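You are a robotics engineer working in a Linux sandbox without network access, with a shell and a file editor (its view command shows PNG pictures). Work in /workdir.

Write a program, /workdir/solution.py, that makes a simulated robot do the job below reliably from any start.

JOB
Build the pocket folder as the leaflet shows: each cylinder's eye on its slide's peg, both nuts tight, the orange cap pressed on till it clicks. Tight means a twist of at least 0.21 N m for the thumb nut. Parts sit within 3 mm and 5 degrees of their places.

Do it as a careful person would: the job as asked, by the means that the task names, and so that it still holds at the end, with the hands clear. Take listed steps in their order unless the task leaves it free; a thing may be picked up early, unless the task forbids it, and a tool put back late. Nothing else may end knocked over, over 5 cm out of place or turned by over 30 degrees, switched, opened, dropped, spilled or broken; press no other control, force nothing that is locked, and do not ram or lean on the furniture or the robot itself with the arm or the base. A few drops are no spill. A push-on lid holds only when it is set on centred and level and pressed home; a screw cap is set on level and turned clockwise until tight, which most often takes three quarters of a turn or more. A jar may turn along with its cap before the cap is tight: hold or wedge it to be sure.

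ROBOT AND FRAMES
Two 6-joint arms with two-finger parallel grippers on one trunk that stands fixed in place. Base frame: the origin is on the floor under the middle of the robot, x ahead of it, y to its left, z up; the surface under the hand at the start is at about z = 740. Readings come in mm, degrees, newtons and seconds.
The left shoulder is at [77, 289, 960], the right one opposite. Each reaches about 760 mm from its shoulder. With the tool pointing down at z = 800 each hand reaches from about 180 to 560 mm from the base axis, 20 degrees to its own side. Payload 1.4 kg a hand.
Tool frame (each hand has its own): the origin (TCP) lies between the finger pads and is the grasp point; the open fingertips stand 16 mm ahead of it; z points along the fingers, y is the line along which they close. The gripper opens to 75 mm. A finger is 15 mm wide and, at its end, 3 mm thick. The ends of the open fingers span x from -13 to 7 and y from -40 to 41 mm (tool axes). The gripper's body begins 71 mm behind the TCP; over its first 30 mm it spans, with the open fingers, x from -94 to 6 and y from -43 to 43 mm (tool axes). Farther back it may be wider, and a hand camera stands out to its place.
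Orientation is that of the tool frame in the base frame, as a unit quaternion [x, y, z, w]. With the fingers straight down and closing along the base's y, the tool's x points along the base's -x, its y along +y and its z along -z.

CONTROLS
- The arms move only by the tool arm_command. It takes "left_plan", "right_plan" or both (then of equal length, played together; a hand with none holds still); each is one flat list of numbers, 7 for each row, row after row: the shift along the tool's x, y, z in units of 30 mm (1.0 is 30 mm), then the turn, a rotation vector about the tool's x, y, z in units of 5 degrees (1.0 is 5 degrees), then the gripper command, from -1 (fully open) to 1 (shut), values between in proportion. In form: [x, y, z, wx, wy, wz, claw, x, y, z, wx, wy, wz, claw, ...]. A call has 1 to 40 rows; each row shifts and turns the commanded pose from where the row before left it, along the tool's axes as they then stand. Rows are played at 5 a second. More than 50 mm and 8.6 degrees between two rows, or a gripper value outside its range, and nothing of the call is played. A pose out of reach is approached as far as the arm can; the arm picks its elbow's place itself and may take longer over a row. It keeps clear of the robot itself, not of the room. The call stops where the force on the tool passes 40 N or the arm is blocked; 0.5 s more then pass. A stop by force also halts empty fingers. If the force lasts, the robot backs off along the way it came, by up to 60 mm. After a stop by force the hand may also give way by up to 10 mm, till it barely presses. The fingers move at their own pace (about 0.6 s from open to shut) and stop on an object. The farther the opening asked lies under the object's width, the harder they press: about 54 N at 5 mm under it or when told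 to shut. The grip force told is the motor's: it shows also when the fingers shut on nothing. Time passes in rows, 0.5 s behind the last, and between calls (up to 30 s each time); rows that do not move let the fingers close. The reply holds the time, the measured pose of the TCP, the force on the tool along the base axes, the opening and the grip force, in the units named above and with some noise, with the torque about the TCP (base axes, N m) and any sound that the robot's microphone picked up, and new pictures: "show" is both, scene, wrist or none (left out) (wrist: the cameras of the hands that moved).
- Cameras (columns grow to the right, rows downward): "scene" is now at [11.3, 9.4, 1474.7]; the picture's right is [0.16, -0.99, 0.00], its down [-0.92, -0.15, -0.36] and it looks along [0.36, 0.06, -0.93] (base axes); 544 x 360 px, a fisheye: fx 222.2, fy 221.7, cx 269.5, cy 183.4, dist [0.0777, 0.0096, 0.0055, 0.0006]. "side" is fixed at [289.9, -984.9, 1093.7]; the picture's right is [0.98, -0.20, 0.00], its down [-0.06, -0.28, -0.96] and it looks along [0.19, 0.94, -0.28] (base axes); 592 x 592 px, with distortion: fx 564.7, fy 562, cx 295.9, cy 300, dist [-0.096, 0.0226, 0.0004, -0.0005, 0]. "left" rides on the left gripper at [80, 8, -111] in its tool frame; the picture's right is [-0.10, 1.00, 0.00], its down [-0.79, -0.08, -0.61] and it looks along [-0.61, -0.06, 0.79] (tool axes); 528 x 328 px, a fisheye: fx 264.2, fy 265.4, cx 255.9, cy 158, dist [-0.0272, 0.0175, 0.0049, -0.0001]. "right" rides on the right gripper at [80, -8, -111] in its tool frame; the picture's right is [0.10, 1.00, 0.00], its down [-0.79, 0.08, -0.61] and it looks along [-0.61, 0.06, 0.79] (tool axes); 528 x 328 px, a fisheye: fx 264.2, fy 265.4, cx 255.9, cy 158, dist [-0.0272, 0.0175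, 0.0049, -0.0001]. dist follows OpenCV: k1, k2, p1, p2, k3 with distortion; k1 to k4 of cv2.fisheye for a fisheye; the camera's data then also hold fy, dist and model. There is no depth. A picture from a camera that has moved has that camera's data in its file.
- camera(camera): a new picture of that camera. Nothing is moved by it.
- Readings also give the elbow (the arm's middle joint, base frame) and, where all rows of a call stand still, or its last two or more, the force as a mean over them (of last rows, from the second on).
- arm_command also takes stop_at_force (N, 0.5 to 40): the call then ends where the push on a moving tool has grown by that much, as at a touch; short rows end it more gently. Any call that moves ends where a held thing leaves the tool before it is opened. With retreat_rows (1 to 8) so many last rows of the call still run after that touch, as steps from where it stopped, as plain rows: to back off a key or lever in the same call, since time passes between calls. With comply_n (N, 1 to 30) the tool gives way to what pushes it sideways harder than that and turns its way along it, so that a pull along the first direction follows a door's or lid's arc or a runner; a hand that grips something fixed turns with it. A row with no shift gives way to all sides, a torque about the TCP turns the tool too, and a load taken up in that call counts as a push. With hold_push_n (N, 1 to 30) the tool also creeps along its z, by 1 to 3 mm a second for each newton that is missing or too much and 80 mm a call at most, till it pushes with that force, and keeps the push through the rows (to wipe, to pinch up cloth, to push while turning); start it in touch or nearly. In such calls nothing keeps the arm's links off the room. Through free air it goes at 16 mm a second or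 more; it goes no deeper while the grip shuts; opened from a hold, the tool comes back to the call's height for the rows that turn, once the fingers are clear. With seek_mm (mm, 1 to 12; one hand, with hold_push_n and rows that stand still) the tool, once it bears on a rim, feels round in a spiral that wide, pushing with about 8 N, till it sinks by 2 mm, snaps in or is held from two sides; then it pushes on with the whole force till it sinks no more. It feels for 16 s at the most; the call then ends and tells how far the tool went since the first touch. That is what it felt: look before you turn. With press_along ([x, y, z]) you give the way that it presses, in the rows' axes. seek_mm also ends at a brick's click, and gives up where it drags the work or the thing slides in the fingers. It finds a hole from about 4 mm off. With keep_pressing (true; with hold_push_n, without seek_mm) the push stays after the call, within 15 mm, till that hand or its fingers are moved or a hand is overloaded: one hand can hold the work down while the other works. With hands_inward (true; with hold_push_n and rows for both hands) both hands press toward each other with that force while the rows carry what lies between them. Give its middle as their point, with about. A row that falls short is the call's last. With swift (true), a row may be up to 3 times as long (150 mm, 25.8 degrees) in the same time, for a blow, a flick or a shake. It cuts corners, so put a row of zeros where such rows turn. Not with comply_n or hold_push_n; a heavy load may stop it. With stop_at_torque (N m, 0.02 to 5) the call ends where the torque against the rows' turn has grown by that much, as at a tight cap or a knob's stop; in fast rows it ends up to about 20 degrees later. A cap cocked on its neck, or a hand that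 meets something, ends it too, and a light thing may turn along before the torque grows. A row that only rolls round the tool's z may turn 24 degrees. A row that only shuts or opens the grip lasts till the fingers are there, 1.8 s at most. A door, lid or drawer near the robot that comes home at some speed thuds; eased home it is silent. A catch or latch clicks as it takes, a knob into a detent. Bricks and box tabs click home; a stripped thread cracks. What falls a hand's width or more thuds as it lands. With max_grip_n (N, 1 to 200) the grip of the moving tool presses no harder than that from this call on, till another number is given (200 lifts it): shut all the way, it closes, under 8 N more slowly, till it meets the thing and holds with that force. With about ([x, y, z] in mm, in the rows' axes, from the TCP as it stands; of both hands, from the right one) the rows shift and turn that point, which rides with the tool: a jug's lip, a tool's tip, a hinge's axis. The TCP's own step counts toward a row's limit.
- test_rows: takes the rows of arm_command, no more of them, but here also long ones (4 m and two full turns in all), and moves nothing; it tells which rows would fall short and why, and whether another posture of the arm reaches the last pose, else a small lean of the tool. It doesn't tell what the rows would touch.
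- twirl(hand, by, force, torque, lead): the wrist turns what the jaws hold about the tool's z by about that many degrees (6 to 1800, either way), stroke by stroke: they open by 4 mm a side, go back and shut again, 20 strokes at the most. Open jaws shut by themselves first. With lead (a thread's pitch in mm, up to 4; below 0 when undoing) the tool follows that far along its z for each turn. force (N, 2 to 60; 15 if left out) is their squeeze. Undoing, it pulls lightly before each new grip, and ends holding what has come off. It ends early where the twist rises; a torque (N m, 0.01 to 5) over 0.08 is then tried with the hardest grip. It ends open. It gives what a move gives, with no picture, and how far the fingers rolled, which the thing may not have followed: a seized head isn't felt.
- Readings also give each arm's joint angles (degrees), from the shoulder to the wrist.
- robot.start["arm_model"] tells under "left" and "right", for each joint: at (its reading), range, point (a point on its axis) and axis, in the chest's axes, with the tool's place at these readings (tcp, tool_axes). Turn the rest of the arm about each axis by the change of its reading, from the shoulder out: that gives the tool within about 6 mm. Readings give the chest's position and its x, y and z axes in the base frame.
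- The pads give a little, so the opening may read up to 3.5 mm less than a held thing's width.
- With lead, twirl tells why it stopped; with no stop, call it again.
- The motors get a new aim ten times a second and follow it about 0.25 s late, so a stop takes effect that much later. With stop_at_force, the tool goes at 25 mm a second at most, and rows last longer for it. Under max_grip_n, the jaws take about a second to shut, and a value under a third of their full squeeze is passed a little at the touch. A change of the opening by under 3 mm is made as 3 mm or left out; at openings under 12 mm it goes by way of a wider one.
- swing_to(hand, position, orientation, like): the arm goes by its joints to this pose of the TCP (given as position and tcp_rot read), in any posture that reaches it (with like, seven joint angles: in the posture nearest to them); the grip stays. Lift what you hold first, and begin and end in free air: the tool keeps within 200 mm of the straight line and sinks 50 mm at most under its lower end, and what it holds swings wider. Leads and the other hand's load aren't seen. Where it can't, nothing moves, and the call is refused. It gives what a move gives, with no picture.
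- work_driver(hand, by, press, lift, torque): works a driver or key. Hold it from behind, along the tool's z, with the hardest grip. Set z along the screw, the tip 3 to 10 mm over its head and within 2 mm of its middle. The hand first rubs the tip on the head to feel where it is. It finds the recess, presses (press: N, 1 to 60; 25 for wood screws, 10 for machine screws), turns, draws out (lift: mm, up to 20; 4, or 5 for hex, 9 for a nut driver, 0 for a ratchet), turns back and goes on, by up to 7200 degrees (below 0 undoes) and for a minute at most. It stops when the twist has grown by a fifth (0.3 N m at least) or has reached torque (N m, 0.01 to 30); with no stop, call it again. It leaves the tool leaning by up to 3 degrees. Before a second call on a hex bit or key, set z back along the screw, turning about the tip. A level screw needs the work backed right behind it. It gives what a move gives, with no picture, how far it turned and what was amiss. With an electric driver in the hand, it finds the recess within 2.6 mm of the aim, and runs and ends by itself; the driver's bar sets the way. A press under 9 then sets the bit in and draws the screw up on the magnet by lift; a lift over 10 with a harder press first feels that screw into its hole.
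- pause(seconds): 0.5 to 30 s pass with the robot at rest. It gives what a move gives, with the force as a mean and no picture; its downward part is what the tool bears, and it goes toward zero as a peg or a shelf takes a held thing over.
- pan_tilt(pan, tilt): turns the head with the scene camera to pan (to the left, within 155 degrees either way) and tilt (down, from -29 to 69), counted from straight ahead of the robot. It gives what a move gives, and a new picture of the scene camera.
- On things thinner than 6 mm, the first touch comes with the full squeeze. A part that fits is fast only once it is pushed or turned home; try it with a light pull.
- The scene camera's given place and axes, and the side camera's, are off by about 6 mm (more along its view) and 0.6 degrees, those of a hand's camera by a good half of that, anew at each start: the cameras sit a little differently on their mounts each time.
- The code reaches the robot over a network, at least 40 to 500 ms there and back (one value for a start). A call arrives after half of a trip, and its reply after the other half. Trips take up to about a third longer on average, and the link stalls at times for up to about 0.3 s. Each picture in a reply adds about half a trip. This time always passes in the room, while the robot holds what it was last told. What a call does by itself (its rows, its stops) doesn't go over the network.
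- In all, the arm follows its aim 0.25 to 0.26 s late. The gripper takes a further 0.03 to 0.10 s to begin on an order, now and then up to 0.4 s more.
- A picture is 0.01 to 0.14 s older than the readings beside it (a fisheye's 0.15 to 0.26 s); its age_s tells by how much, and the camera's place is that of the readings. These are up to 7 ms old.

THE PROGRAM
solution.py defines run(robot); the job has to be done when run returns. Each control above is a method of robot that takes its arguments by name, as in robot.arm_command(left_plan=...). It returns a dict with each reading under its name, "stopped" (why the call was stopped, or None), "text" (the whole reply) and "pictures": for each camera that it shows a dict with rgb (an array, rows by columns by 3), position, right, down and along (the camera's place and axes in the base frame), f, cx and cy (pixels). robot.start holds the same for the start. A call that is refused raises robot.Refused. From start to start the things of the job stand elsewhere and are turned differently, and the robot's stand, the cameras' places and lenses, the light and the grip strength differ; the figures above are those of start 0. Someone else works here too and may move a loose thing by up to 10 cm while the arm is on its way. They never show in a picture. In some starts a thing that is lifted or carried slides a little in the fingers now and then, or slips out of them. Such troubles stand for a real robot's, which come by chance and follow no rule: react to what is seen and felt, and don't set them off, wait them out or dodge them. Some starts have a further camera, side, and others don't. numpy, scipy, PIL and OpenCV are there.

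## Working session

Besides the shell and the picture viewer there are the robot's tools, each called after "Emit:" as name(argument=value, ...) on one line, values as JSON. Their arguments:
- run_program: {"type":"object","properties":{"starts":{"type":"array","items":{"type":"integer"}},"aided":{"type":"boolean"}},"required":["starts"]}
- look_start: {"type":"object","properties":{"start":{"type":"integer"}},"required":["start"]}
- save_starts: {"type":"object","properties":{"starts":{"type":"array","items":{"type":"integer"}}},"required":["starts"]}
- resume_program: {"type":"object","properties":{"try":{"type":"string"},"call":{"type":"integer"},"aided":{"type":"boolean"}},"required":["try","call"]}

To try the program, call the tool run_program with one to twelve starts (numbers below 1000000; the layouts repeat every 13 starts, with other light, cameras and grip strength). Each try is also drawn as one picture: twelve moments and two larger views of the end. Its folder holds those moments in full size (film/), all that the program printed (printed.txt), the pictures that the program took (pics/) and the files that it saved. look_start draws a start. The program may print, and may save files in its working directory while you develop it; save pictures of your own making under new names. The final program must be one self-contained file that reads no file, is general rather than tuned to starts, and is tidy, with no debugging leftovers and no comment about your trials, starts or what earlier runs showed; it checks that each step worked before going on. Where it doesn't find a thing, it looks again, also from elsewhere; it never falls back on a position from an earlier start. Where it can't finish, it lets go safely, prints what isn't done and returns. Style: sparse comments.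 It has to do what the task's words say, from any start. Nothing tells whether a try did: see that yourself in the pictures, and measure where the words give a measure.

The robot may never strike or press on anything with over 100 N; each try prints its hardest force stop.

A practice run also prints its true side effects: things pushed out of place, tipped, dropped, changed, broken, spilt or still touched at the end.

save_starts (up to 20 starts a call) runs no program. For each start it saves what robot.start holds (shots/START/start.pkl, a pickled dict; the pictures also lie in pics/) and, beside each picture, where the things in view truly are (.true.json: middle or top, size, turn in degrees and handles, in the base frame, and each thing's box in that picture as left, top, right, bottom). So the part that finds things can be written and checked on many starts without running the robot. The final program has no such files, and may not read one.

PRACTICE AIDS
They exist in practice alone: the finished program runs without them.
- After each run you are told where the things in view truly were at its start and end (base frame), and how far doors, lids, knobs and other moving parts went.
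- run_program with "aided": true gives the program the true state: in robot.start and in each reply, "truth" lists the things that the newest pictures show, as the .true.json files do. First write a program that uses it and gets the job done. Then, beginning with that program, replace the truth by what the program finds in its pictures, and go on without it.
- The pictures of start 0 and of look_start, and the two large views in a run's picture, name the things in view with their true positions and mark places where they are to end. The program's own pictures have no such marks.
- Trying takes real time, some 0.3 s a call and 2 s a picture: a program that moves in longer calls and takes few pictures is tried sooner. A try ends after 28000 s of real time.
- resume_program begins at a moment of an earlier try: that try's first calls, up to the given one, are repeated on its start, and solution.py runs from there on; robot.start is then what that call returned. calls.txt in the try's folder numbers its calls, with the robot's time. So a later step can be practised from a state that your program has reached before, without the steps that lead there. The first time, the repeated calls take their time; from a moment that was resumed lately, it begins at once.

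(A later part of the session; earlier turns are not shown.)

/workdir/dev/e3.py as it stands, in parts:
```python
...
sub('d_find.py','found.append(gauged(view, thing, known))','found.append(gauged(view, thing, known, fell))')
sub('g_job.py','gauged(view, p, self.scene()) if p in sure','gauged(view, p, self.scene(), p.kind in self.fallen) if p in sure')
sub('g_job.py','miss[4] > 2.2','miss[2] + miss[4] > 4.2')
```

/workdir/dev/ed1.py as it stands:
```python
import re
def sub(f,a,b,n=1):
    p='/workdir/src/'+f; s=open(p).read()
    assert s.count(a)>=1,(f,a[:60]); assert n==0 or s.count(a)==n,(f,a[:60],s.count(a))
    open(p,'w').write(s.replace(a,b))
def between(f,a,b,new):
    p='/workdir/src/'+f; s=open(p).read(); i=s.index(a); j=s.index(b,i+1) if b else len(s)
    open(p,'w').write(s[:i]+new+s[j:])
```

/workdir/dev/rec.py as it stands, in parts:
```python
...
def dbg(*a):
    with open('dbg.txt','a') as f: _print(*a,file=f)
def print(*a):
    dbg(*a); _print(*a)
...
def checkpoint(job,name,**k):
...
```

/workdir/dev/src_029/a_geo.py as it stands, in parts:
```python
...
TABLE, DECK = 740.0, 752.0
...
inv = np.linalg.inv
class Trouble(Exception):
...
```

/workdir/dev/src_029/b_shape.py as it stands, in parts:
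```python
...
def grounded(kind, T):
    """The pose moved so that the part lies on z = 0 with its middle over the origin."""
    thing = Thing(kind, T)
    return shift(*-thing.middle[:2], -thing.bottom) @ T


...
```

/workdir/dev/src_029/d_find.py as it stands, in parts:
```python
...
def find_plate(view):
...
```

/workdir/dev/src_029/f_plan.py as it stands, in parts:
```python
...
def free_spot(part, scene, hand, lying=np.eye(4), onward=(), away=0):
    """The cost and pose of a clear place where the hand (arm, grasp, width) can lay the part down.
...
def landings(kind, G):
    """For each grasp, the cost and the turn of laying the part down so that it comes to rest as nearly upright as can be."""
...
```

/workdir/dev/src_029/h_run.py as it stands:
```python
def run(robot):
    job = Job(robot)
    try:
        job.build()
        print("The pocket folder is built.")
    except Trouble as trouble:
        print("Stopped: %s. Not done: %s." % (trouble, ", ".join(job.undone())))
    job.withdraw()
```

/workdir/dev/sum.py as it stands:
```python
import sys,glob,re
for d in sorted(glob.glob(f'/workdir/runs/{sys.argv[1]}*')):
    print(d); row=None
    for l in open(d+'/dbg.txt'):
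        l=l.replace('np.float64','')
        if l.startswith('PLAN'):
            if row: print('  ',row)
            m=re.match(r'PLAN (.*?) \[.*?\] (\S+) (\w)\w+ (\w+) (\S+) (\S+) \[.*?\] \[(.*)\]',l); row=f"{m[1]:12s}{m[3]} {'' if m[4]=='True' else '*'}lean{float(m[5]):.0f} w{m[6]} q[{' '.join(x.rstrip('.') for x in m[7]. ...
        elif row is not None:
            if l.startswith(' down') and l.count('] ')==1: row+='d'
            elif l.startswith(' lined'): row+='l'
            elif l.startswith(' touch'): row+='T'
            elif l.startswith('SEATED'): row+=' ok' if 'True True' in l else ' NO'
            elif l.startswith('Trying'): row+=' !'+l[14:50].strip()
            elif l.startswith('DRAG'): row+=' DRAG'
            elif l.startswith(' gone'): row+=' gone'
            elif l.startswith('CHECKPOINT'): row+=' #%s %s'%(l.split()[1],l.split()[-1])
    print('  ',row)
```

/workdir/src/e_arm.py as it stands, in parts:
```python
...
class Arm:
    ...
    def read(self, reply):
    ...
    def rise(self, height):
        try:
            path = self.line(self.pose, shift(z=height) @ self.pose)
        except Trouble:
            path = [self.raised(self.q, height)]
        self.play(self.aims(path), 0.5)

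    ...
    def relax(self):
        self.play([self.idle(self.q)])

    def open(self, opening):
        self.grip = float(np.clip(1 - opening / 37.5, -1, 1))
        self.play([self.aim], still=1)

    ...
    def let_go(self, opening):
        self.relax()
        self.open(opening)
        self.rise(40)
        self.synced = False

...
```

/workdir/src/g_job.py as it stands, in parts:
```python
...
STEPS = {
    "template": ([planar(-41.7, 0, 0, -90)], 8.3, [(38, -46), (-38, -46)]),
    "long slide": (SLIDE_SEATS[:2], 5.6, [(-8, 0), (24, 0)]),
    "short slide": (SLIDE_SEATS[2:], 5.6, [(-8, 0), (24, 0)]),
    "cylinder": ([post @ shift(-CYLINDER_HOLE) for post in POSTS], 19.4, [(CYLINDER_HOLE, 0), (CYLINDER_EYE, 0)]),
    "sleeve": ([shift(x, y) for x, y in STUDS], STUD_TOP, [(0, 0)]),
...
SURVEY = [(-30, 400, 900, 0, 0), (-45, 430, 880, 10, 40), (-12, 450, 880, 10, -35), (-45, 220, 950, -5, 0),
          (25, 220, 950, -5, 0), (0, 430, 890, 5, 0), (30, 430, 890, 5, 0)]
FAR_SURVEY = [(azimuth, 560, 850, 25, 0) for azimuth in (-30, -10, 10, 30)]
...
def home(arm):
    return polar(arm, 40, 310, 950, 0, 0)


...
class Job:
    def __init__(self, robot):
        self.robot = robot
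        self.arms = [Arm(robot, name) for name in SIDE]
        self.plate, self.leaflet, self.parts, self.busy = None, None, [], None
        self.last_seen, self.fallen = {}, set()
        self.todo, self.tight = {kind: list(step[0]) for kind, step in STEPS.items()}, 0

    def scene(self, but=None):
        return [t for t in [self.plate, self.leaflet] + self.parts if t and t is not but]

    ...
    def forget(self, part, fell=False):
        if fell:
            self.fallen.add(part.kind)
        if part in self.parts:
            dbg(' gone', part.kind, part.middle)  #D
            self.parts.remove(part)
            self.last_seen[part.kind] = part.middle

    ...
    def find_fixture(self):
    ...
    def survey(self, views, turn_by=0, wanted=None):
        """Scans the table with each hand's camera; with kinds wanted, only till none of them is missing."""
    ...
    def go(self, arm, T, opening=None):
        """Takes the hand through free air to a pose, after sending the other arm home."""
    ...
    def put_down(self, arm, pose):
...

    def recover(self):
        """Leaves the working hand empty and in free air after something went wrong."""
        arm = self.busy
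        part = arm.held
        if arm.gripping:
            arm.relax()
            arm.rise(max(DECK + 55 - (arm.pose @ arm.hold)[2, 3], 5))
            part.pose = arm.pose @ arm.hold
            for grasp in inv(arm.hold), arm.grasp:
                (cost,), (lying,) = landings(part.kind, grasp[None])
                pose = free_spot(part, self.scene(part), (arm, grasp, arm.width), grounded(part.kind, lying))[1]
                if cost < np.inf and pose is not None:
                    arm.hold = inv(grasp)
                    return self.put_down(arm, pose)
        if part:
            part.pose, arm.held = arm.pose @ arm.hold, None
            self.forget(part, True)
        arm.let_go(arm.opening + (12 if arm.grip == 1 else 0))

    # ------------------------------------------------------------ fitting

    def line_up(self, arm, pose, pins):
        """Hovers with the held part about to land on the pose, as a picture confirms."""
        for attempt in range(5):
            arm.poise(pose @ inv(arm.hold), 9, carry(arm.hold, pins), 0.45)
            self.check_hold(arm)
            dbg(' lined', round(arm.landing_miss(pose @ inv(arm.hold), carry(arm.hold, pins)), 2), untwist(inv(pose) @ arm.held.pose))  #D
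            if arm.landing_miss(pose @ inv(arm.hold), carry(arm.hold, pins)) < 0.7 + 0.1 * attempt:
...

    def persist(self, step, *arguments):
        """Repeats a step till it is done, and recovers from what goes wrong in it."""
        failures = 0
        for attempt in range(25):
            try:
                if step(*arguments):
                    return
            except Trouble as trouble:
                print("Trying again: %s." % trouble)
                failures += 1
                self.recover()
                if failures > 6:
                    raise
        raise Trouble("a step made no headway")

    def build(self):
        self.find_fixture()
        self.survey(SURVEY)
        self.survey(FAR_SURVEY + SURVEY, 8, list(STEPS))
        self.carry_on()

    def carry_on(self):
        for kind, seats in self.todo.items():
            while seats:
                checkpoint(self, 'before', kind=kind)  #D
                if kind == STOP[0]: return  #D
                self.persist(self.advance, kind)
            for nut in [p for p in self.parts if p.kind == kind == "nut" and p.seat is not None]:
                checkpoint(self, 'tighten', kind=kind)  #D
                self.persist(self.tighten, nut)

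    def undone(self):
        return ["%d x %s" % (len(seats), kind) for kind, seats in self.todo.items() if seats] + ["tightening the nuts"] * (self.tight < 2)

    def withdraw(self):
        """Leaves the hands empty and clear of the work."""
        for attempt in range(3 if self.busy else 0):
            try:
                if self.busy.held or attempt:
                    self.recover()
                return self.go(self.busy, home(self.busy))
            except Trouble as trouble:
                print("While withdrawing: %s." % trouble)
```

```bash
cd /workdir/dev && python3 - <<'E'
from ed1 import *
between('g_job.py','    def persist(self','    def undone(','''    def persist(self, step, *arguments):
        """Repeats a step till it is done, and recovers from what goes wrong in it."""
        failures = 0
        for attempt in range(30):
            try:
                self.recover()
                if step(*arguments):
                    return
            except (Trouble, np.linalg.LinAlgError) as trouble:
                failures, self.upset = failures + 1, True
                if failures > 9:
                    raise
                print("Trying again: %s." % trouble)
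        raise Trouble("a step made no headway")

    def explore(self):
        self.find_fixture()
        self.survey(SURVEY)
        self.survey(FAR_SURVEY + SURVEY, 8, list(STEPS))
        return True

    def build(self):
        self.persist(self.explore)
        self.carry_on()  #D
    def carry_on(self):  #D
        for kind, seats in self.todo.items():
            while seats:
                checkpoint(self, 'before', kind=kind)  #D
                if kind == STOP[0]: return  #D
                self.persist(self.advance, kind)
            for nut in [p for p in self.parts if p.kind == kind == "nut" and p.seat is not None]:
                checkpoint(self, 'tighten', kind=kind)  #D
                self.persist(self.tighten, nut)

''')
between('g_job.py','    def withdraw(self',None,'''    def withdraw(self):
        """Leaves the hands empty and clear of the work."""
        for attempt in range(4 if self.busy else 0):
            try:
                self.recover(gently=attempt < 3)
                return self.go(self.busy, home(self.busy))
            except Trouble as trouble:
                self.upset = True
                print("While withdrawing: %s." % trouble)


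''')
sub('g_job.py','self.recover(gently=attempt < 3)','self.recover()')
between('g_job.py','    def recover(self','    # ------------------------------------------------------------ fitting','''    def set_aside(self, arm):
        """Lays the held part down on a free spot, if there is one."""
        part = arm.held
        arm.relax()
        arm.rise(max(DECK + 55 - (arm.pose @ arm.hold)[2, 3], 10))
        part.pose = arm.pose @ arm.hold
        for grasp in inv(arm.hold), arm.grasp:
            (cost,), (lying,) = landings(part.kind, grasp[None])
            pose = free_spot(part, self.scene(part), (arm, grasp, arm.width), grounded(part.kind, lying))[1]
            if cost < np.inf and pose is not None:
                arm.hold = inv(grasp)
                self.put_down(arm, pose)
                return True

    def recover(self):
        """Leaves the working hand empty and in free air if something went wrong."""
        arm = self.busy
        if self.upset and arm and not (arm.gripping and self.set_aside(arm)):
            if arm.held:
                arm.held.pose = arm.pose @ arm.hold
                self.forget(arm.held, True)
                arm.held = None
            arm.let_go(arm.opening + (12 if arm.grip == 1 else 0))
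        self.upset = False

''')
sub('g_job.py','self.last_seen, self.fallen = {}, set()','self.last_seen, self.fallen, self.upset = {}, set(), False')
open('/workdir/src/h_run.py','w').write('''def run(robot):
    job = Job(robot)
    try:
        job.build()
        print("The pocket folder is built.")
    except Exception as trouble:
        import traceback; dbg(traceback.format_exc())  #D
        job.upset = True
        print("Stopped: %s. Not done: %s." % (trouble, ", ".join(job.undone())))
    job.withdraw()
''')
E
cd /workdir; grep -n "recover\|persist" dev/*.py | grep -v "^dev/src" | head; sed -n '/def find_fixture/,/def missing/p' src/g_job.py
```

```text
dev/_t.py:2:# tumbles parts on purpose, to practise the recovery
dev/_t.py:37:                try: job.persist(job.advance,kind)
dev/_t.py:38:                except Trouble as t: print('GAVE UP',kind,t); job.recover()
dev/chaos.py:1:# drops parts on purpose, to practise the recovery
dev/t7.py:14:                    print('TROUBLE',t); job.recover()
dev/tumble.py:1:# tumbles parts on purpose, to practise the recovery
dev/tumble.py:36:                try: job.persist(job.advance,kind)
dev/tumble.py:37:                except Trouble as t: print('GAVE UP',kind,t); job.recover()
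    def find_fixture(self):
        for arm in self.arms:
            arm.swing(home(arm))
        for pan, tilt_down in (0, 58), (0, 48), (20, 55), (-20, 55), (0, 66):
            view = View(self.robot.pan_tilt(pan=pan, tilt=tilt_down)["pictures"]["scene"])
            self.plate = find_plate(view)
            self.leaflet = self.plate and find_leaflet(view, self.plate)
            if self.leaflet:
                return
        if not self.plate:
            raise Trouble("the base plate was not found")

    def missing(self, kinds):
```

```bash
cd /workdir/dev && python3 - <<'E'
from ed1 import *
sub('g_job.py','self.plate = find_plate(view)\n','self.plate = find_plate(view) or self.plate\n')
E
cat > final.sh <<'E'
#!/bin/sh
cd /workdir && cat src/[a-z]_*.py | grep -v '  #D$' > "${1:-solution.py}" && python3 -c "import ast;ast.parse(open('${1:-solution.py}').read())"
E
chmod +x final.sh; ./final.sh /tmp/final.py; cd /workdir; wc /tmp/final.py; grep -n "dbg\|truth\|logview\|checkpoint\|STOP" /tmp/final.py; python3 -m pyflakes /tmp/final.py 2>&1 | head; python3 - <<'E'
import re,ast,collections
s=open('/tmp/final.py').read(); t=ast.parse(s)
names=set()
for n in ast.walk(t):
    if isinstance(n,(ast.FunctionDef,ast.ClassDef)): names.add(n.name)
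    if isinstance(n,ast.Name) and isinstance(n.ctx,ast.Store): names.add(n.id)
    if isinstance(n,ast.Attribute) and isinstance(n.ctx,ast.Store): names.add(n.attr)
    if isinstance(n,ast.arg): names.add(n.arg)
print([n for n in names if len(re.findall(r'\b'+n+r'\b',s))==1])
print(sorted(collections.Counter(len(l)//10*10 for l in s.split('\n') if len(l)>=120).items()))
E
dev/mk.sh dev/full.py
```

```text
 1902 12268 93495 /tmp/final.py
python3.13: No module named pyflakes
['wrap']
[(120, 39), (130, 16), (140, 7), (150, 2)]
```

Emit:
run_program(starts=[27,28,30,34,31], aided=true)

```text
start 27: the program ran to its end; ended at 2015 s after 968 calls; force stops 0; side effects: none; picture: runs/032_start27/film.png
truly, at the start (base frame, mm): pocket template middle [352.0, 427.0, 750.0], turned -14.0 degrees; long folding slide middle [241.0, 270.0, 752.0], turned -131.0 degrees; air cylinder middle [404.0, -146.0, 757.0], turned 167.0 degrees; long folding slide middle [675.0, 568.0, 752.0], turned 78.0 degrees; air cylinder middle [270.0, -22.0, 757.0], turned 65.0 degrees; short folding slide middle [539.0, 464.0, 752.0], turned 4.0 degrees; air cylinder middle [338.0, 91.0, 757.0], turned -153.0 degrees; short folding slide middle [551.0, 385.0, 752.0], turned -167.0 degrees; air cylinder middle [569.0, -233.0, 757.0], turned 134.0 degrees; bridge bar middle [410.0, -382.0, 745.0], turned -117.0 degrees; spacer sleeve middle [374.0, -87.0, 751.0], turned -25.0 degrees; spacer sleeve middle [418.0, -89.0, 751.0], turned -37.0 degrees; thumb nut middle [764.0, -292.0, 747.0], turned 18.0 degrees; thumb nut middle [712.0, -182.0, 747.0], turned -84.0 degrees; size coding cap middle [268.0, -116.0, 752.0], turned 81.0 degrees
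truly, at the end (base frame, mm): pocket template middle [456.0, 131.0, 762.0], turned -90.0 degrees; long folding slide middle [441.0, 39.0, 764.0], turned -90.0 degrees; air cylinder middle [441.0, -8.0, 769.0], turned -91.0 degrees; long folding slide middle [441.0, 221.0, 764.0], turned 90.0 degrees; air cylinder middle [578.0, 195.0, 769.0], turned 26.0 degrees; short folding slide middle [535.0, 87.0, 764.0], turned -26.0 degrees; air cylinder middle [441.0, 268.0, 769.0], turned 90.0 degrees; short folding slide middle [536.0, 174.0, 764.0], turned 25.0 degrees; air cylinder middle [578.0, 65.0, 769.0], turned -26.0 degrees; bridge bar middle [495.0, 130.0, 778.0], turned -90.0 degrees; spacer sleeve middle [495.0, 228.0, 763.0], turned 17.0 degrees; spacer sleeve middle [495.0, 32.0, 763.0], turned -16.0 degrees; thumb nut middle [495.0, 228.0, 791.0], turned 148.0 degrees; thumb nut middle [495.0, 32.0, 791.0], turned -45.0 degrees; size coding cap middle [393.0, -5.0, 764.0], turned -59.0 degrees
Trying again: the left arm fell short: stopped in row 4 (left hand): the held thing left the tool; the commanded pose is now the measured one.
Trying again: the short slide sits badly in the fingers.
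Nut tight at about 0.42 N m.
Nut tight at about 0.40 N m.
The pocket folder is built.

start 28: the program ran to its end; ended at 1728 s after 783 calls; force stops 0; side effects: none; picture: runs/032_start28/film.png
truly, at the start (base frame, mm): pocket template middle [216.0, 6.0, 750.0], turned 59.0 degrees; long folding slide middle [477.0, 301.0, 752.0], turned 141.0 degrees; air cylinder middle [478.0, -493.0, 757.0], turned -18.0 degrees; long folding slide middle [446.0, 140.0, 752.0], turned 110.0 degrees; air cylinder middle [481.0, -587.0, 757.0], turned 46.0 degrees; short folding slide middle [642.0, 362.0, 752.0], turned 45.0 degrees; air cylinder middle [263.0, -162.0, 757.0], turned -173.0 degrees; short folding slide middle [555.0, 164.0, 752.0], turned -125.0 degrees; air cylinder middle [714.0, -439.0, 757.0], turned -150.0 degrees; bridge bar middle [243.0, -518.0, 745.0], turned 23.0 degrees; spacer sleeve middle [450.0, -655.0, 751.0], turned 147.0 degrees; spacer sleeve middle [559.0, -452.0, 751.0], turned 146.0 degrees; thumb nut middle [643.0, -339.0, 747.0], turned 120.0 degrees; thumb nut middle [376.0, -367.0, 747.0], turned 46.0 degrees; size coding cap middle [585.0, -363.0, 752.0], turned 19.0 degrees
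truly, at the end (base frame, mm): pocket template middle [456.0, -120.0, 762.0], turned -90.0 degrees; long folding slide middle [441.0, -29.0, 764.0], turned 90.0 degrees; air cylinder middle [441.0, -257.0, 769.0], turned -90.0 degrees; long folding slide middle [441.0, -211.0, 764.0], turned -90.0 degrees; air cylinder middle [441.0, 18.0, 769.0], turned 90.0 degrees; short folding slide middle [536.0, -76.0, 764.0], turned 26.0 degrees; air cylinder middle [578.0, -184.0, 769.0], turned -26.0 degrees; short folding slide middle [536.0, -163.0, 764.0], turned -26.0 degrees; air cylinder middle [578.0, -56.0, 769.0], turned 25.0 degrees; bridge bar middle [495.0, -119.0, 778.0], turned -90.0 degrees; spacer sleeve middle [496.0, -22.0, 763.0], turned -74.0 degrees; spacer sleeve middle [495.0, -218.0, 763.0], turned 145.0 degrees; thumb nut middle [495.0, -22.0, 791.0], turned 138.0 degrees; thumb nut middle [495.0, -218.0, 791.0], turned 76.0 degrees; size coding cap middle [393.0, -255.0, 764.0], turned -11.0 degrees; folded jeans middle [532.0, 834.0, 846.0], turned 84.0 degrees
Trying again: the right arm fell short: stopped in row 40 (right hand): the held thing left the tool; the commanded pose is now the measured one.
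Trying again: the left arm fell short: stopped in row 6 (left hand): the held thing left the tool; the commanded pose is now the measured one.
Trying again: the right arm fell short: stopped in row 9 (right hand): the held thing left the tool; the commanded pose is now the measured one.
Nut tight at about 0.38 N m.
Nut tight at about 0.38 N m.
The pocket folder is built.

start 30: the program ran to its end; ended at 2137 s after 1099 calls; force stops 0; side effects: none; picture: runs/032_start30/film.png
truly, at the start (base frame, mm): pocket template middle [493.0, 367.0, 750.0], turned -90.0 degrees; long folding slide middle [452.0, 602.0, 752.0], turned 161.0 degrees; air cylinder middle [362.0, -139.0, 757.0], turned 52.0 degrees; long folding slide middle [664.0, 424.0, 752.0], turned -177.0 degrees; air cylinder middle [384.0, 71.0, 757.0], turned -171.0 degrees; short folding slide middle [740.0, 293.0, 752.0], turned 60.0 degrees; air cylinder middle [406.0, 200.0, 757.0], turned 179.0 degrees; short folding slide middle [374.0, 481.0, 752.0], turned -150.0 degrees; air cylinder middle [684.0, -269.0, 757.0], turned -178.0 degrees; bridge bar middle [362.0, -288.0, 745.0], turned -5.0 degrees; spacer sleeve middle [531.0, -291.0, 751.0], turned 2.0 degrees; spacer sleeve middle [541.0, -149.0, 751.0], turned -118.0 degrees; thumb nut middle [795.0, -280.0, 747.0], turned -27.0 degrees; thumb nut middle [501.0, -203.0, 747.0], turned 37.0 degrees; size coding cap middle [620.0, -127.0, 752.0], turned -80.0 degrees
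truly, at the end (base frame, mm): pocket template middle [506.0, 80.0, 762.0], turned -90.0 degrees; long folding slide middle [491.0, 170.0, 764.0], turned 89.0 degrees; air cylinder middle [491.0, -58.0, 769.0], turned -89.0 degrees; long folding slide middle [491.0, -11.0, 764.0], turned -90.0 degrees; air cylinder middle [491.0, 217.0, 769.0], turned 90.0 degrees; short folding slide middle [586.0, 37.0, 764.0], turned -25.0 degrees; air cylinder middle [629.0, 144.0, 769.0], turned 25.0 degrees; short folding slide middle [586.0, 124.0, 764.0], turned 25.0 degrees; air cylinder middle [629.0, 16.0, 769.0], turned -26.0 degrees; bridge bar middle [545.0, 80.0, 778.0], turned 90.0 degrees; spacer sleeve middle [545.0, 178.0, 763.0], turned -175.0 degrees; spacer sleeve middle [545.0, -18.0, 763.0], turned -68.0 degrees; thumb nut middle [545.0, 178.0, 791.0], turned -74.0 degrees; thumb nut middle [545.0, -18.0, 791.0], turned 126.0 degrees; size coding cap middle [443.0, -55.0, 764.0], turned 150.0 degrees
Nut tight at about 0.41 N m.
Nut tight at about 0.39 N m.
The pocket folder is built.

start 34: the program ran to its end; ended at 1640 s after 770 calls; force stops 0; side effects: none; picture: runs/032_start34/film.png
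truly, at the start (base frame, mm): pocket template middle [296.0, 203.0, 750.0], turned -147.0 degrees; long folding slide middle [612.0, 328.0, 752.0], turned -175.0 degrees; air cylinder middle [364.0, -217.0, 757.0], turned -151.0 degrees; long folding slide middle [624.0, 218.0, 752.0], turned 82.0 degrees; air cylinder middle [255.0, -172.0, 757.0], turned -60.0 degrees; short folding slide middle [405.0, 488.0, 752.0], turned -116.0 degrees; air cylinder middle [714.0, -348.0, 757.0], turned 133.0 degrees; short folding slide middle [498.0, 255.0, 752.0], turned -125.0 degrees; air cylinder middle [474.0, -401.0, 757.0], turned 115.0 degrees; bridge bar middle [242.0, -385.0, 745.0], turned -159.0 degrees; spacer sleeve middle [528.0, -480.0, 751.0], turned 39.0 degrees; spacer sleeve middle [460.0, -241.0, 751.0], turned 62.0 degrees; thumb nut middle [510.0, -292.0, 747.0], turned 50.0 degrees; thumb nut middle [618.0, -402.0, 747.0], turned 154.0 degrees; size coding cap middle [302.0, -299.0, 752.0], turned 2.0 degrees
truly, at the end (base frame, mm): pocket template middle [457.0, -20.0, 762.0], turned -90.0 degrees; long folding slide middle [441.0, -110.0, 764.0], turned -90.0 degrees; air cylinder middle [579.0, -84.0, 769.0], turned -25.0 degrees; long folding slide middle [441.0, 70.0, 764.0], turned 90.0 degrees; air cylinder middle [441.0, 117.0, 769.0], turned 90.0 degrees; short folding slide middle [535.0, 24.0, 764.0], turned 25.0 degrees; air cylinder middle [579.0, 44.0, 769.0], turned 25.0 degrees; short folding slide middle [536.0, -64.0, 764.0], turned -25.0 degrees; air cylinder middle [441.0, -157.0, 769.0], turned -90.0 degrees; bridge bar middle [495.0, -19.0, 778.0], turned 90.0 degrees; spacer sleeve middle [495.0, 78.0, 763.0], turned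 28.0 degrees; spacer sleeve middle [495.0, -118.0, 763.0], turned -160.0 degrees; thumb nut middle [495.0, -118.0, 791.0], turned -94.0 degrees; thumb nut middle [495.0, 78.0, 791.0], turned -145.0 degrees; size coding cap middle [393.0, -155.0, 764.0], turned 92.0 degrees
Nut tight at about 0.40 N m.
Nut tight at about 0.38 N m.
The pocket folder is built.

start 31: the program ran to its end; ended at 1211 s after 558 calls; force stops 0; side effects: none; picture: runs/032_start31/film.png
truly, at the start (base frame, mm): pocket template middle [274.0, 105.0, 750.0], turned -93.0 degrees; long folding slide middle [487.0, 532.0, 752.0], turned -173.0 degrees; air cylinder middle [799.0, -232.0, 757.0], turned 46.0 degrees; long folding slide middle [732.0, 554.0, 752.0], turned -20.0 degrees; air cylinder middle [543.0, -314.0, 757.0], turned -129.0 degrees; short folding slide middle [484.0, 399.0, 752.0], turned -162.0 degrees; air cylinder middle [509.0, -144.0, 757.0], turned -51.0 degrees; short folding slide middle [606.0, 485.0, 752.0], turned -149.0 degrees; air cylinder middle [640.0, -200.0, 757.0], turned 59.0 degrees; bridge bar middle [373.0, -410.0, 745.0], turned -46.0 degrees; spacer sleeve middle [708.0, -214.0, 751.0], turned 164.0 degrees; spacer sleeve middle [373.0, 58.0, 751.0], turned -124.0 degrees; thumb nut middle [359.0, -19.0, 747.0], turned 65.0 degrees; thumb nut middle [395.0, -170.0, 747.0], turned 128.0 degrees; size coding cap middle [694.0, -284.0, 752.0], turned 31.0 degrees
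truly, at the end (base frame, mm): pocket template middle [506.0, 80.0, 762.0], turned -90.0 degrees; long folding slide middle [491.0, 171.0, 764.0], turned 90.0 degrees; air cylinder middle [799.0, -232.0, 757.0], turned 46.0 degrees; long folding slide middle [491.0, -11.0, 764.0], turned -90.0 degrees; air cylinder middle [545.0, -215.0, 756.0], turned -82.0 degrees; short folding slide middle [586.0, 123.0, 764.0], turned 26.0 degrees; air cylinder middle [491.0, -58.0, 769.0], turned -89.0 degrees; short folding slide middle [586.0, 37.0, 764.0], turned -26.0 degrees; air cylinder middle [492.0, 218.0, 769.0], turned 91.0 degrees; bridge bar middle [373.0, -410.0, 745.0], turned -46.0 degrees; spacer sleeve middle [708.0, -214.0, 751.0], turned 164.0 degrees; spacer sleeve middle [373.0, 58.0, 751.0], turned -124.0 degrees; thumb nut middle [359.0, -19.0, 747.0], turned 65.0 degrees; thumb nut middle [395.0, -170.0, 747.0], turned 128.0 degrees; size coding cap middle [694.0, -284.0, 752.0], turned 31.0 degrees
Trying again: the right arm fell short: stopped in row 7 (right hand): the held thing left the tool; the commanded pose is now the measured one.
Stopped: a step made no headway. Not done: 2 x cylinder, 2 x sleeve, 1 x bar, 2 x nut, 1 x cap, tightening the nuts.
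```

```bash
cd /workdir; python3 dev/sum.py 032 | cut -c1-170 | grep -E "runs|!|T.*T.*T|gone|DRAG|llll"; n=$(grep -n "held thing left" runs/032_start31/dbg.txt | head -1 | cut -d: -f1); sed -n "$((n-8)),$((n+90))p" runs/032_start31/dbg.txt | sed 's/np.float64//g; s/np.False_/F/g; s/np.True_/T/g' | cut -c1-240
```

```text
/workdir/runs/032_start27
   template    l lean0 w15.0 q[21 56 70 55 90 22] dlT ok #104 192s DRAG gone
   long slide  l lean5 w42.3 q[10 44 93 40 91 11] d !the left arm fell short: stopped in gone
   short slide l lean15 w21.5 q[24 63 56 47 89 -1] d !the short slide sits badly in the fi
   bar         r lean45 w23.8 q[36 66 52 32 54 -43] dllllTT ok #683 1244s
/workdir/runs/032_start28
   template    r lean45 w15.0 q[33 29 132 -23 112 25] d !the right arm fell short: stopped in gone
   template    r *lean5 w15.0 q[55 32 117 26 86 -44] d gone
   short slide l lean35 w42.3 q[36 66 54 26 74 -24] d !the left arm fell short: stopped in gone gone
   short slide l *lean15 w42.3 q[36 26 126 10 91 6]  goned
   short slide l *lean35 w21.5 q[3 49 90 12 113 38]  goned
   cylinder    r lean15 w29.6 q[41 59 62 47 78 -47] d !the right arm fell short: stopped in gone
   cylinder    r lean15 w29.6 q[41 59 62 47 78 -47]  gonedlT ok #354 681s
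/workdir/runs/032_start30
   bar         l lean15 w23.8 q[14 62 58 56 77 107] dllTllTllTlllTllTllTlllTlTllTllTllTllT ok #744 1273s
   nut         r lean25 w27.2 q[29 63 48 45 87 -5] dllT ok #779 1337s DRAG
/workdir/runs/032_start31
   long slide  l lean10 w42.3 q[15 53 74 46 92 14] dlTT ok #113 202s DRAG DRAG goned DRAG gone
   long slide  l *lean50 w42.3 q[-19 53 93 -13 82 -7]  goned
   cylinder    r lean10 w29.6 q[29 60 61 55 80 -62] d !the right arm fell short: stopped in gone gone
   cylinder    r lean10 w29.6 q[29 60 61 55 80 -62]  gonedlT ok #371 669s
   cylinder    r *lean50 w29.6 q[26 29 134 -1 42 -66]  goned
   cylinder    r *lean90 w25.5 q[23 61 73 43 119 -99]  gone
   cylinder    r *lean5 w29.6 q[14 50 83 45 94 54]  gone
   cylinder    r *lean130 w29.6 q[25 58 75 56 118 -74]  gone
   cylinder    r *lean90 w25.5 q[18 39 130 -43 104 10]  gone
   cylinder    r *lean90 w25.5 q[18 39 130 -43 104 10]  gone
   cylinder    r *lean5 w29.6 q[14 50 83 45 93 54]  gone
   cylinder    r *lean90 w25.5 q[18 39 130 -43 104 10]  gone
   cylinder    r *lean90 w25.5 q[18 39 130 -43 104 10]  gone
   cylinder    r *lean5 w29.6 q[14 50 83 45 93 54]  gone
   cylinder    r *lean90 w25.5 q[17 39 130 -43 104 10]  gone
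   cylinder    r *lean130 w29.6 q[25 58 76 56 118 -74]  gone
   cylinder    r *lean90 w25.5 q[18 39 130 -43 104 10]  gone
   cylinder    r *lean5 w29.6 q[14 50 83 45 93 54]  gone
   cylinder    r *lean5 w29.6 q[14 50 83 45 93 54]  gone
   cylinder    r *lean90 w25.5 q[18 39 130 -43 104 10]  gone
   cylinder    r *lean90 w25.5 q[18 39 130 -43 104 10]  gone
   cylinder    r *lean5 w29.6 q[14 50 83 45 93 54]  gone
   cylinder    r *lean90 w25.5 q[18 39 130 -43 104 10]  gone
   cylinder    r *lean90 w25.5 q[18 39 130 -43 104 10]  gone
   cylinder    r *lean5 w29.6 q[14 50 83 45 93 54]  gone
/workdir/runs/032_start34
   long slide  l *lean25 w21.5 q[48 40 101 38 66 -95]  goned
SEATED short slide True True [ 0.76 -0.04  0.05 -0.02 -0.5  -0.11] [(586, 37, 764, -26, 0)]
CHECKPOINT 321 before cylinder 569s
PLAN cylinder [ 536.67 -317.14  756.85] 1.5 right True 10.0 29.6 [ -2.  58.  67.  49.  82. -51.] [ 29.  60.  61.  55.  80. -62.]
   look 87 #326 584s r [ 0.4 -0.5  1.  -0.2  0.2  0.1] pla:0.91/178 nut:0.98/87 cyl:0.95/56 sle:0.85/26 cyl:0.94/98 nut:0.94/60 cyl:0.92/156 cap?:0.00/36
   look 88 #329 589s r [ 0.1 -0.6 -0.6  0.1 -0.   0.2] pla:0.85/105 cyl:0.90/159
 down [ 0.42 -0.62 -1.18  0.1   0.16  0.28] 1.0899383788868136
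   look 89 #331 591s r [-0.1  0.1 -0.   0.   0.  -0. ] pla:0.90/120 cyl:0.87/137
 shut 29.6 [ 0.    0.11 -1.    0.09  0.13 -0.31]
  !! 333 arm_command stopped in row 7 (right hand): the held thing left the tool; the commanded pose is now the measured one []
Trying again: the right arm fell short: stopped in row 7 (right hand): the held thing left the tool; the commanded pose is now the measured one.
 gone cylinder [ 526.73 -163.97  830.  ]
   look 90 #340 607s r [ 0.4  0.1 -0.3 -0.  -0.1 -0.1] pla:0.90/429 sle:0.92/62 cyl:0.90/176 cap:0.90/65 cyl:0.95/51 nut:0.97/61 cap:0.88/65
  explain [('cyl', (0.25), 90, False), ('cyl', (0.22), 89, False), ('cyl', (0.41), 90, F), ('cyl', (0.34), 84, T), ('cyl', (0.35), 0, F), ('cyl', (0.21), 0, False), ('cyl', (0.25), 161, F), ('cyl', (0.18), 162, False), ('cyl', (0.13), 90, F
 new cylinder [ 535.18 -215.13  754.8 ] 0.41 90 False []
 gone cap [ 685.22 -283.78  752.02]
PLAN cylinder [ 498.49 -144.12  756.85] 2.4 right True 10.0 29.6 [  19.   59.   65.   60.   80. -112.] [ 29.  60.  61.  55.  80. -62.]
   look 91 #342 620s r [ 0.8 -0.5 -1.2  0.2  0.   0. ] pla:0.92/380 sle:0.94/40 nut:0.96/91 cyl:0.93/155 nut:0.96/71 cyl?:0.49/90
  explain [('cyl', (0.25), 162, F), ('cyl', (0.11), 89, F), ('cyl', (0.09), 161, F), ('cyl', (0.13), 89, F), ('cyl', (0.12), 90, F), ('cyl', (0.08), 0, F), ('cyl', (0.25), 90, F), ('cyl', (0.06), 90, False), ('cyl', (0.13), 0, F), ('cyl', (
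  explain []
 gone cylinder [ 535.18 -215.13  754.8 ]
   look 92 #345 625s r [ 0.7 -0.4  0.1 -0.1  0.1  0.1] pla:0.84/368 cyl:0.88/159
 down [-0.72 -0.95 -2.53 -0.02 -0.04  0.09] 2.6170778257991287
   look 93 #348 628s r [-0.1 -0.2 -0.4  0.1 -0.1 -0. ] pla:0.85/345 cyl:0.84/135
 shut 29.5 [-0.26 -0.01  0.96 -0.39 -0.2   0.15]
   look 94 #352 636s r [ 0.1 -0.  -0.1  0.3 -0.   0.1] pla:0.92/378 cyl:0.86/135 [ 0.6  0.1  0.6 -0.1 -0.1 -0. ]
    poise 2.17 [0.15 0.31 0.14 0.27 0.14 0.23]
    poise 1.46 [-0.02  0.4  -1.15  0.68 -0.1  -0.08]
    poise 1.17 [-0.08  0.17 -0.34  0.14  0.02 -0.2 ]
    poise 0.76 [-0.03  0.01  0.06 -0.08  0.09 -0.3 ]
    poise 1.4 [ 0.14  0.24 -0.15 -0.09  0.07  0.19]
    poise 0.88 [ 0.05  0.41 -0.45  0.51 -0.04  0.08]
    poise 1.1 [-0.1   0.13 -0.39  0.26  0.02 -0.13]
    poise 1.68 [-0.09 -0.08  0.66 -0.26  0.03 -0.05]
    poise 0.85 [ 0.03 -0.42  0.49 -0.25  0.03  0.05]
   look 95 #362 658s r [ 0.1  0.5 -0.4  0.1  0.   0. ] pla:0.92/353 cyl:0.89/135 [ 0.  -0.1  0.  -0.1  0.1  0. ]
 lined 0.53 [-1.56  3.19  8.27  0.63  0.49  0.01]
 sink [ 0.83 -1.1  14.03 -0.77 -0.13  0.06]
 sink [ 0.38  0.49  4.13 -0.27 -0.15 -0.11]
   look 96 #367 664s r [-0.2  0.9  0.2  0.  -0.1 -0.1] pla:0.84/303 cyl:0.88/131 [ 0.1  0.   0.  -0.  -0.2 -0. ]
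 touch (-0+0j) [ 0.83  0.67  0.59 -0.12 -0.32 -0.07] [-2.6, -2.4, 5.2]
   look 97 #371 669s r [1.1 0.2 1.3 0.2 0.2 0.1] pla:0.90/326 cyl:0.89/155
SEATED cylinder True True [ 0.73  0.34  0.66 -0.16 -0.21  0.06] [(491, -58, 769, -89, 0)]
CHECKPOINT 371 before cylinder 669s
   look 98 #375 677s r [-0.3  0.5 -0.6  0.  -0.   0.1] pla:0.91/306 sle:0.83/44 bar?:0.78/7 nut:0.95/71 sle:0.96/44 cyl:0.96/115 nut:0.97/84
  explain [('cyl', (0.17), 89, False), ('cyl', (0.31), 89, False), ('cyl', (0.22), 89, False), ('cyl', (0.41), 90, F), ('cyl', (0.16), 0, F), ('cyl', (0.31), 0, F), ('cyl', (0.26), 162, False), ('cyl', (0.12), 162, False), ('cyl', (0.12), 9
 new cylinder [ 535.21 -214.93  754.8 ] 0.41 90 False []
PLAN cylinder [ 630.94 -200.13  756.85] 10.4 right False 50.0 29.6 [  2.  67.  59.  21.  50. -46.] [ 26.  29. 134.  -1.  42. -66.]
   look 99 #377 688s r [ 0.3 -0.3  1.4 -0.1  0.2 -0.1] pla:0.81/279 sle:0.73/50 cyl:0.89/120 cap:0.95/92 sle:0.98/108 cyl:0.87/141 cyl?:0.24/47
  explain [('cyl', (0.13), 90, False), ('cyl', (0.2), 90, False), ('cyl', (0.2), 0, F), ('cyl', (0.1), 0, F), ('cyl', (0.1), 89, F), ('cyl', (0.04), 90, False), ('cyl', (0.16), 89, False), ('cyl', (0.05), 162, F), ('cyl', (0.09), 0, F), ('c
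 gone cylinder [ 535.21 -214.93  754.8 ]
   look 100 #380 693s r [-1.1 -0.3 -1.5  0.1 -0.2 -0.1] pla:0.61/201 cyl:0.79/115
 down [ 1.26 -1.7  -1.1   0.35  0.29  0.16] -0.258704733249715
   look 101 #382 695s r [-0.3  0.2 -0.3 -0.  -0.1 -0. ] pla:0.62/217 cyl:0.77/92
 shut 29.5 [ 1.24  0.41 -1.19 -0.13  0.28 -0.38]
   look 102 #385 703s r [ 1.2  0.7 -1.6  0.1 -0.   0.1] pla:0.79/230 cyl:0.71/92 [ 0.1  0.1 -0.2  0.1  1.1  0. ]
   look 103 #394 719s r [-0.2 -0.  -0.1  0.1 -0.2  0.1] pla:0.91/312 sle:0.92/51 bar?:0.80/8 nut:0.97/71 sle:0.96/51 nut:0.97/84
  explain [('cyl', (0.3), 89, False), ('cyl', (0.24), 90, False), ('cyl', (0.21), 89, False), ('cyl', (0.44), 90, False), ('cyl', (0.24), 90, False), ('cyl', (0.3), 89, False), ('cyl', (0.11), 162, False), ('cyl', (0.29), 162, False), ('cyl
 new cylinder [ 535.31 -215.03  754.8 ] 0.44 90 False []
PLAN cylinder [304.87 -77.65 756.85] 1.4 left True 0.0 29.6 [ 56.  61.  62.  60.  89. -25.] [ 14.  53.  76.  54.  89. -76.]
   look 104 #399 735s l [-0.1  0.4  0.9 -0.2 -0.1  0.1] pla:0.91/157 cyl:0.87/160 nut:0.94/125 cyl?:0.50/82
  explain [('cyl', (0.45), 0, F), ('cyl', (0.24), 90, F), ('cyl', (0.43), 0, F), ('cyl', (0.3), 0, F), ('cyl', (0.19), 161, F), ('cyl', (0.47), 89, F), ('cyl', (0.25), 0, F), ('cyl', (0.05), 0, F), ('cyl', (0.34), 90, F), ('cyl', (0.2), 90,
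  explain [('cyl', (0.22), 0, False), ('cyl', (0.23), 162, False), ('cyl', (0.21), 90, False), ('cyl', (0.26), 0, False), ('cyl', (0.3), 0, False), ('cyl', (0.35), 90, False), ('cyl', (0.22), 90, False), ('cyl', (0.34), 89, False), ('cyl', 
 new cylinder [ 539.94 -223.83  754.8 ] 0.35 90 False [('cylinder', (0.0))]
 new sleeve [ 702.47 -215.23  750.77] 0.57 0 False [('sleeve', (0.54))]
   look 105 #403 743s l [ 1.4 -0.4 -0.7  0.   0.1 -0. ] pla:0.86/138 cyl:0.91/167
 down [-0.1   0.29  0.71  0.38  0.37 -0.4 ] -0.7105945626630046
   look 106 #405 745s l [ 0.1 -0.5  0.2  0.1 -0.1 -0. ] pla:0.85/137 cyl:0.81/144
 shut 29.6 [ 0.29  0.02  1.78  0.62  0.48 -0.2 ]
   look 107 #409 754s l [-0.5  0.3  0.5 -0.   0.  -0.1] pla:0.89/329 cyl:0.89/145 [-0.1 -0.  -0.1 -0.2  0.2  0.1]
    poise 0.62 [ 0.11 -0.11  0.41 -0.28  0.26  0.21]
    poise 0.76 [ 0.06 -0.4   0.44 -0.47 -0.05 -0.08]
    poise 1.08 [-0.07 -0.08 -0.15 -0.05 -0.15 -0.1 ]
    poise 0.67 [-0.1  -0.05  0.2  -0.11 -0.07 -0.05]
    poise 0.26 [ 0.03  0.06 -0.15  0.11  0.03  0.22]
   look 108 #415 766s l [-0.2 -0.3  0.5  0.  -0.  -0. ] pla:0.90/305 cyl:0.81/145 [-0.  -0.  -0.1 -0.1  0.   0.1]
 lined 0.15 [-0.88 -3.44  8.55 -1.22  0.38 -0.07]
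 sink [ 0.86  1.34 13.91  0.42 -0.05 -0.1 ]
 sink [-0.07 -0.8   2.23  0.07  0.11 -0.12]
   look 109 #420 771s l [ 0.   1.  -0.4  0.1  0.1  0. ] pla:0.87/304 cyl:0.83/135 [ 0.  -0.   0.  -0.  -0.  -0.1]
 touch 0j [-0.3  -0.73 -0.08 -0.04  0.12  0.03] [-5.5, 0.9, 7.0]
   look 110 #424 776s l [ 0.1  0.3  0.6 -0.   0.   0. ] pla:0.89/280 cyl:0.95/176
SEATED cylinder True True [-0.1  -0.62  0.03 -0.43  0.19  0.15] [(492, 218, 769, 91, 0)]
CHECKPOINT 424 before cylinder 776s
PLAN cylinder [ 539.94 -223.83  754.8 ] 15.8 right False 40.0 39.7 [  8.  40. 118. -27.  95.   3.] [ 6. 52. 94. 62. 77. 22.]
   look 111 #429 789s r [-0.9  1.1 -0.9  0.1  0.1 -0. ] pla:0.85/177 cyl:0.83/77 cap:0.84/74 cyl?:0.37/175 sle:0.80/64
  explain [('cyl', (0.12), 162, False), ('cyl', (0.12), 162, False), ('cyl', (0.26), 89, False), ('cyl', (0.2), 89, False), ('cyl', (0.1), 89, False), ('cyl', (0.1), 89, False), ('cyl', (0.07), 89, False), ('cyl', (0.08), 89, False), ('cyl'
 new cylinder [ 548.03 -211.15  754.8 ] 0.26 90 False [('cylinder', (0.0))]
PLAN cylinder [ 548.03 -211.15  754.8 ] 26.8 right False 90.0 25.5 [ 16.  56.  75.  35. 127.  65.] [ 23.  61.  73.  43. 119. -99.]
   look 112 #431 796s r [-0.6 -0.2  0.6  0.2  0.  -0.1] pla:0.89/45 bar:0.94/37 cyl:0.84/94 cap:0.86/59 sle:0.97/76 cyl?:0.27/132
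  explain [('cyl', (0.22), 90, False), ('cyl', (0.16), 89, False), ('cyl', (0.12), 89, False), ('cyl', (0.24), 89, False), ('cyl', (0.11), 0, False), ('cyl', (0.21), 0, False), ('cyl', (0.11), 161, False), ('cyl', (0.13), 162, False), ('cyl
 gone cylinder [ 548.03 -211.15  754.8 ]
   look 113 #434 803s r [-0.1 -0.1 -0.   0.   0.1 -0. ] pla:0.89/319 cyl:0.83/77 sle:0.97/62
  explain [('cyl', (0.22), 89, False), ('cyl', (0.27), 89, False), ('cyl', (0.21), 89, False), ('cyl', (0.46), 90, False), ('cyl', (0.34), 0, False), ('cyl', (0.17), 0, False), ('cyl', (0.29), 162, False), ('cyl', (0.31), 0, False), ('cyl',
 new cylinder [ 534.67 -214.82  754.8 ] 0.46 90 False []
PLAN cylinder [ 534.67 -214.82  754.8 ] 26.8 right False 90.0 25.5 [ 19.  67.  56.  62. 109. -81.] [ 17.  39. 130. -43. 104.  10.]
   look 114 #436 810s r [-0.6 -0.1  0.8 -0.2 -0.  -0.1] pla:0.92/42 bar:0.96/51 nut:0.89/52 cyl:0.91/71 cap:0.87/118 sle:0.98/85 cyl?:0.43/146
  explain [('cyl', (0.1), 162, False), ('cyl', (0.11), 162, False), ('cyl', (0.2), 161, False), ('cyl', (0.12), 0, False), ('cyl', (0.09), 0, False), ('cyl', (0.26), 0, False), ('cyl', (0.14), 0, False), ('cyl', (0.11), 161, False), ('cyl',
 new cylinder [ 537.25 -217.39  756.85] 0.26 0 False [('cylinder', (0.0))]
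PLAN cylinder [ 537.25 -217.39  756.85] 12.3 right False 5.0 29.6 [ 4. 63. 58. 60. 95. 84.] [14. 50. 83. 45. 94. 54.]
```

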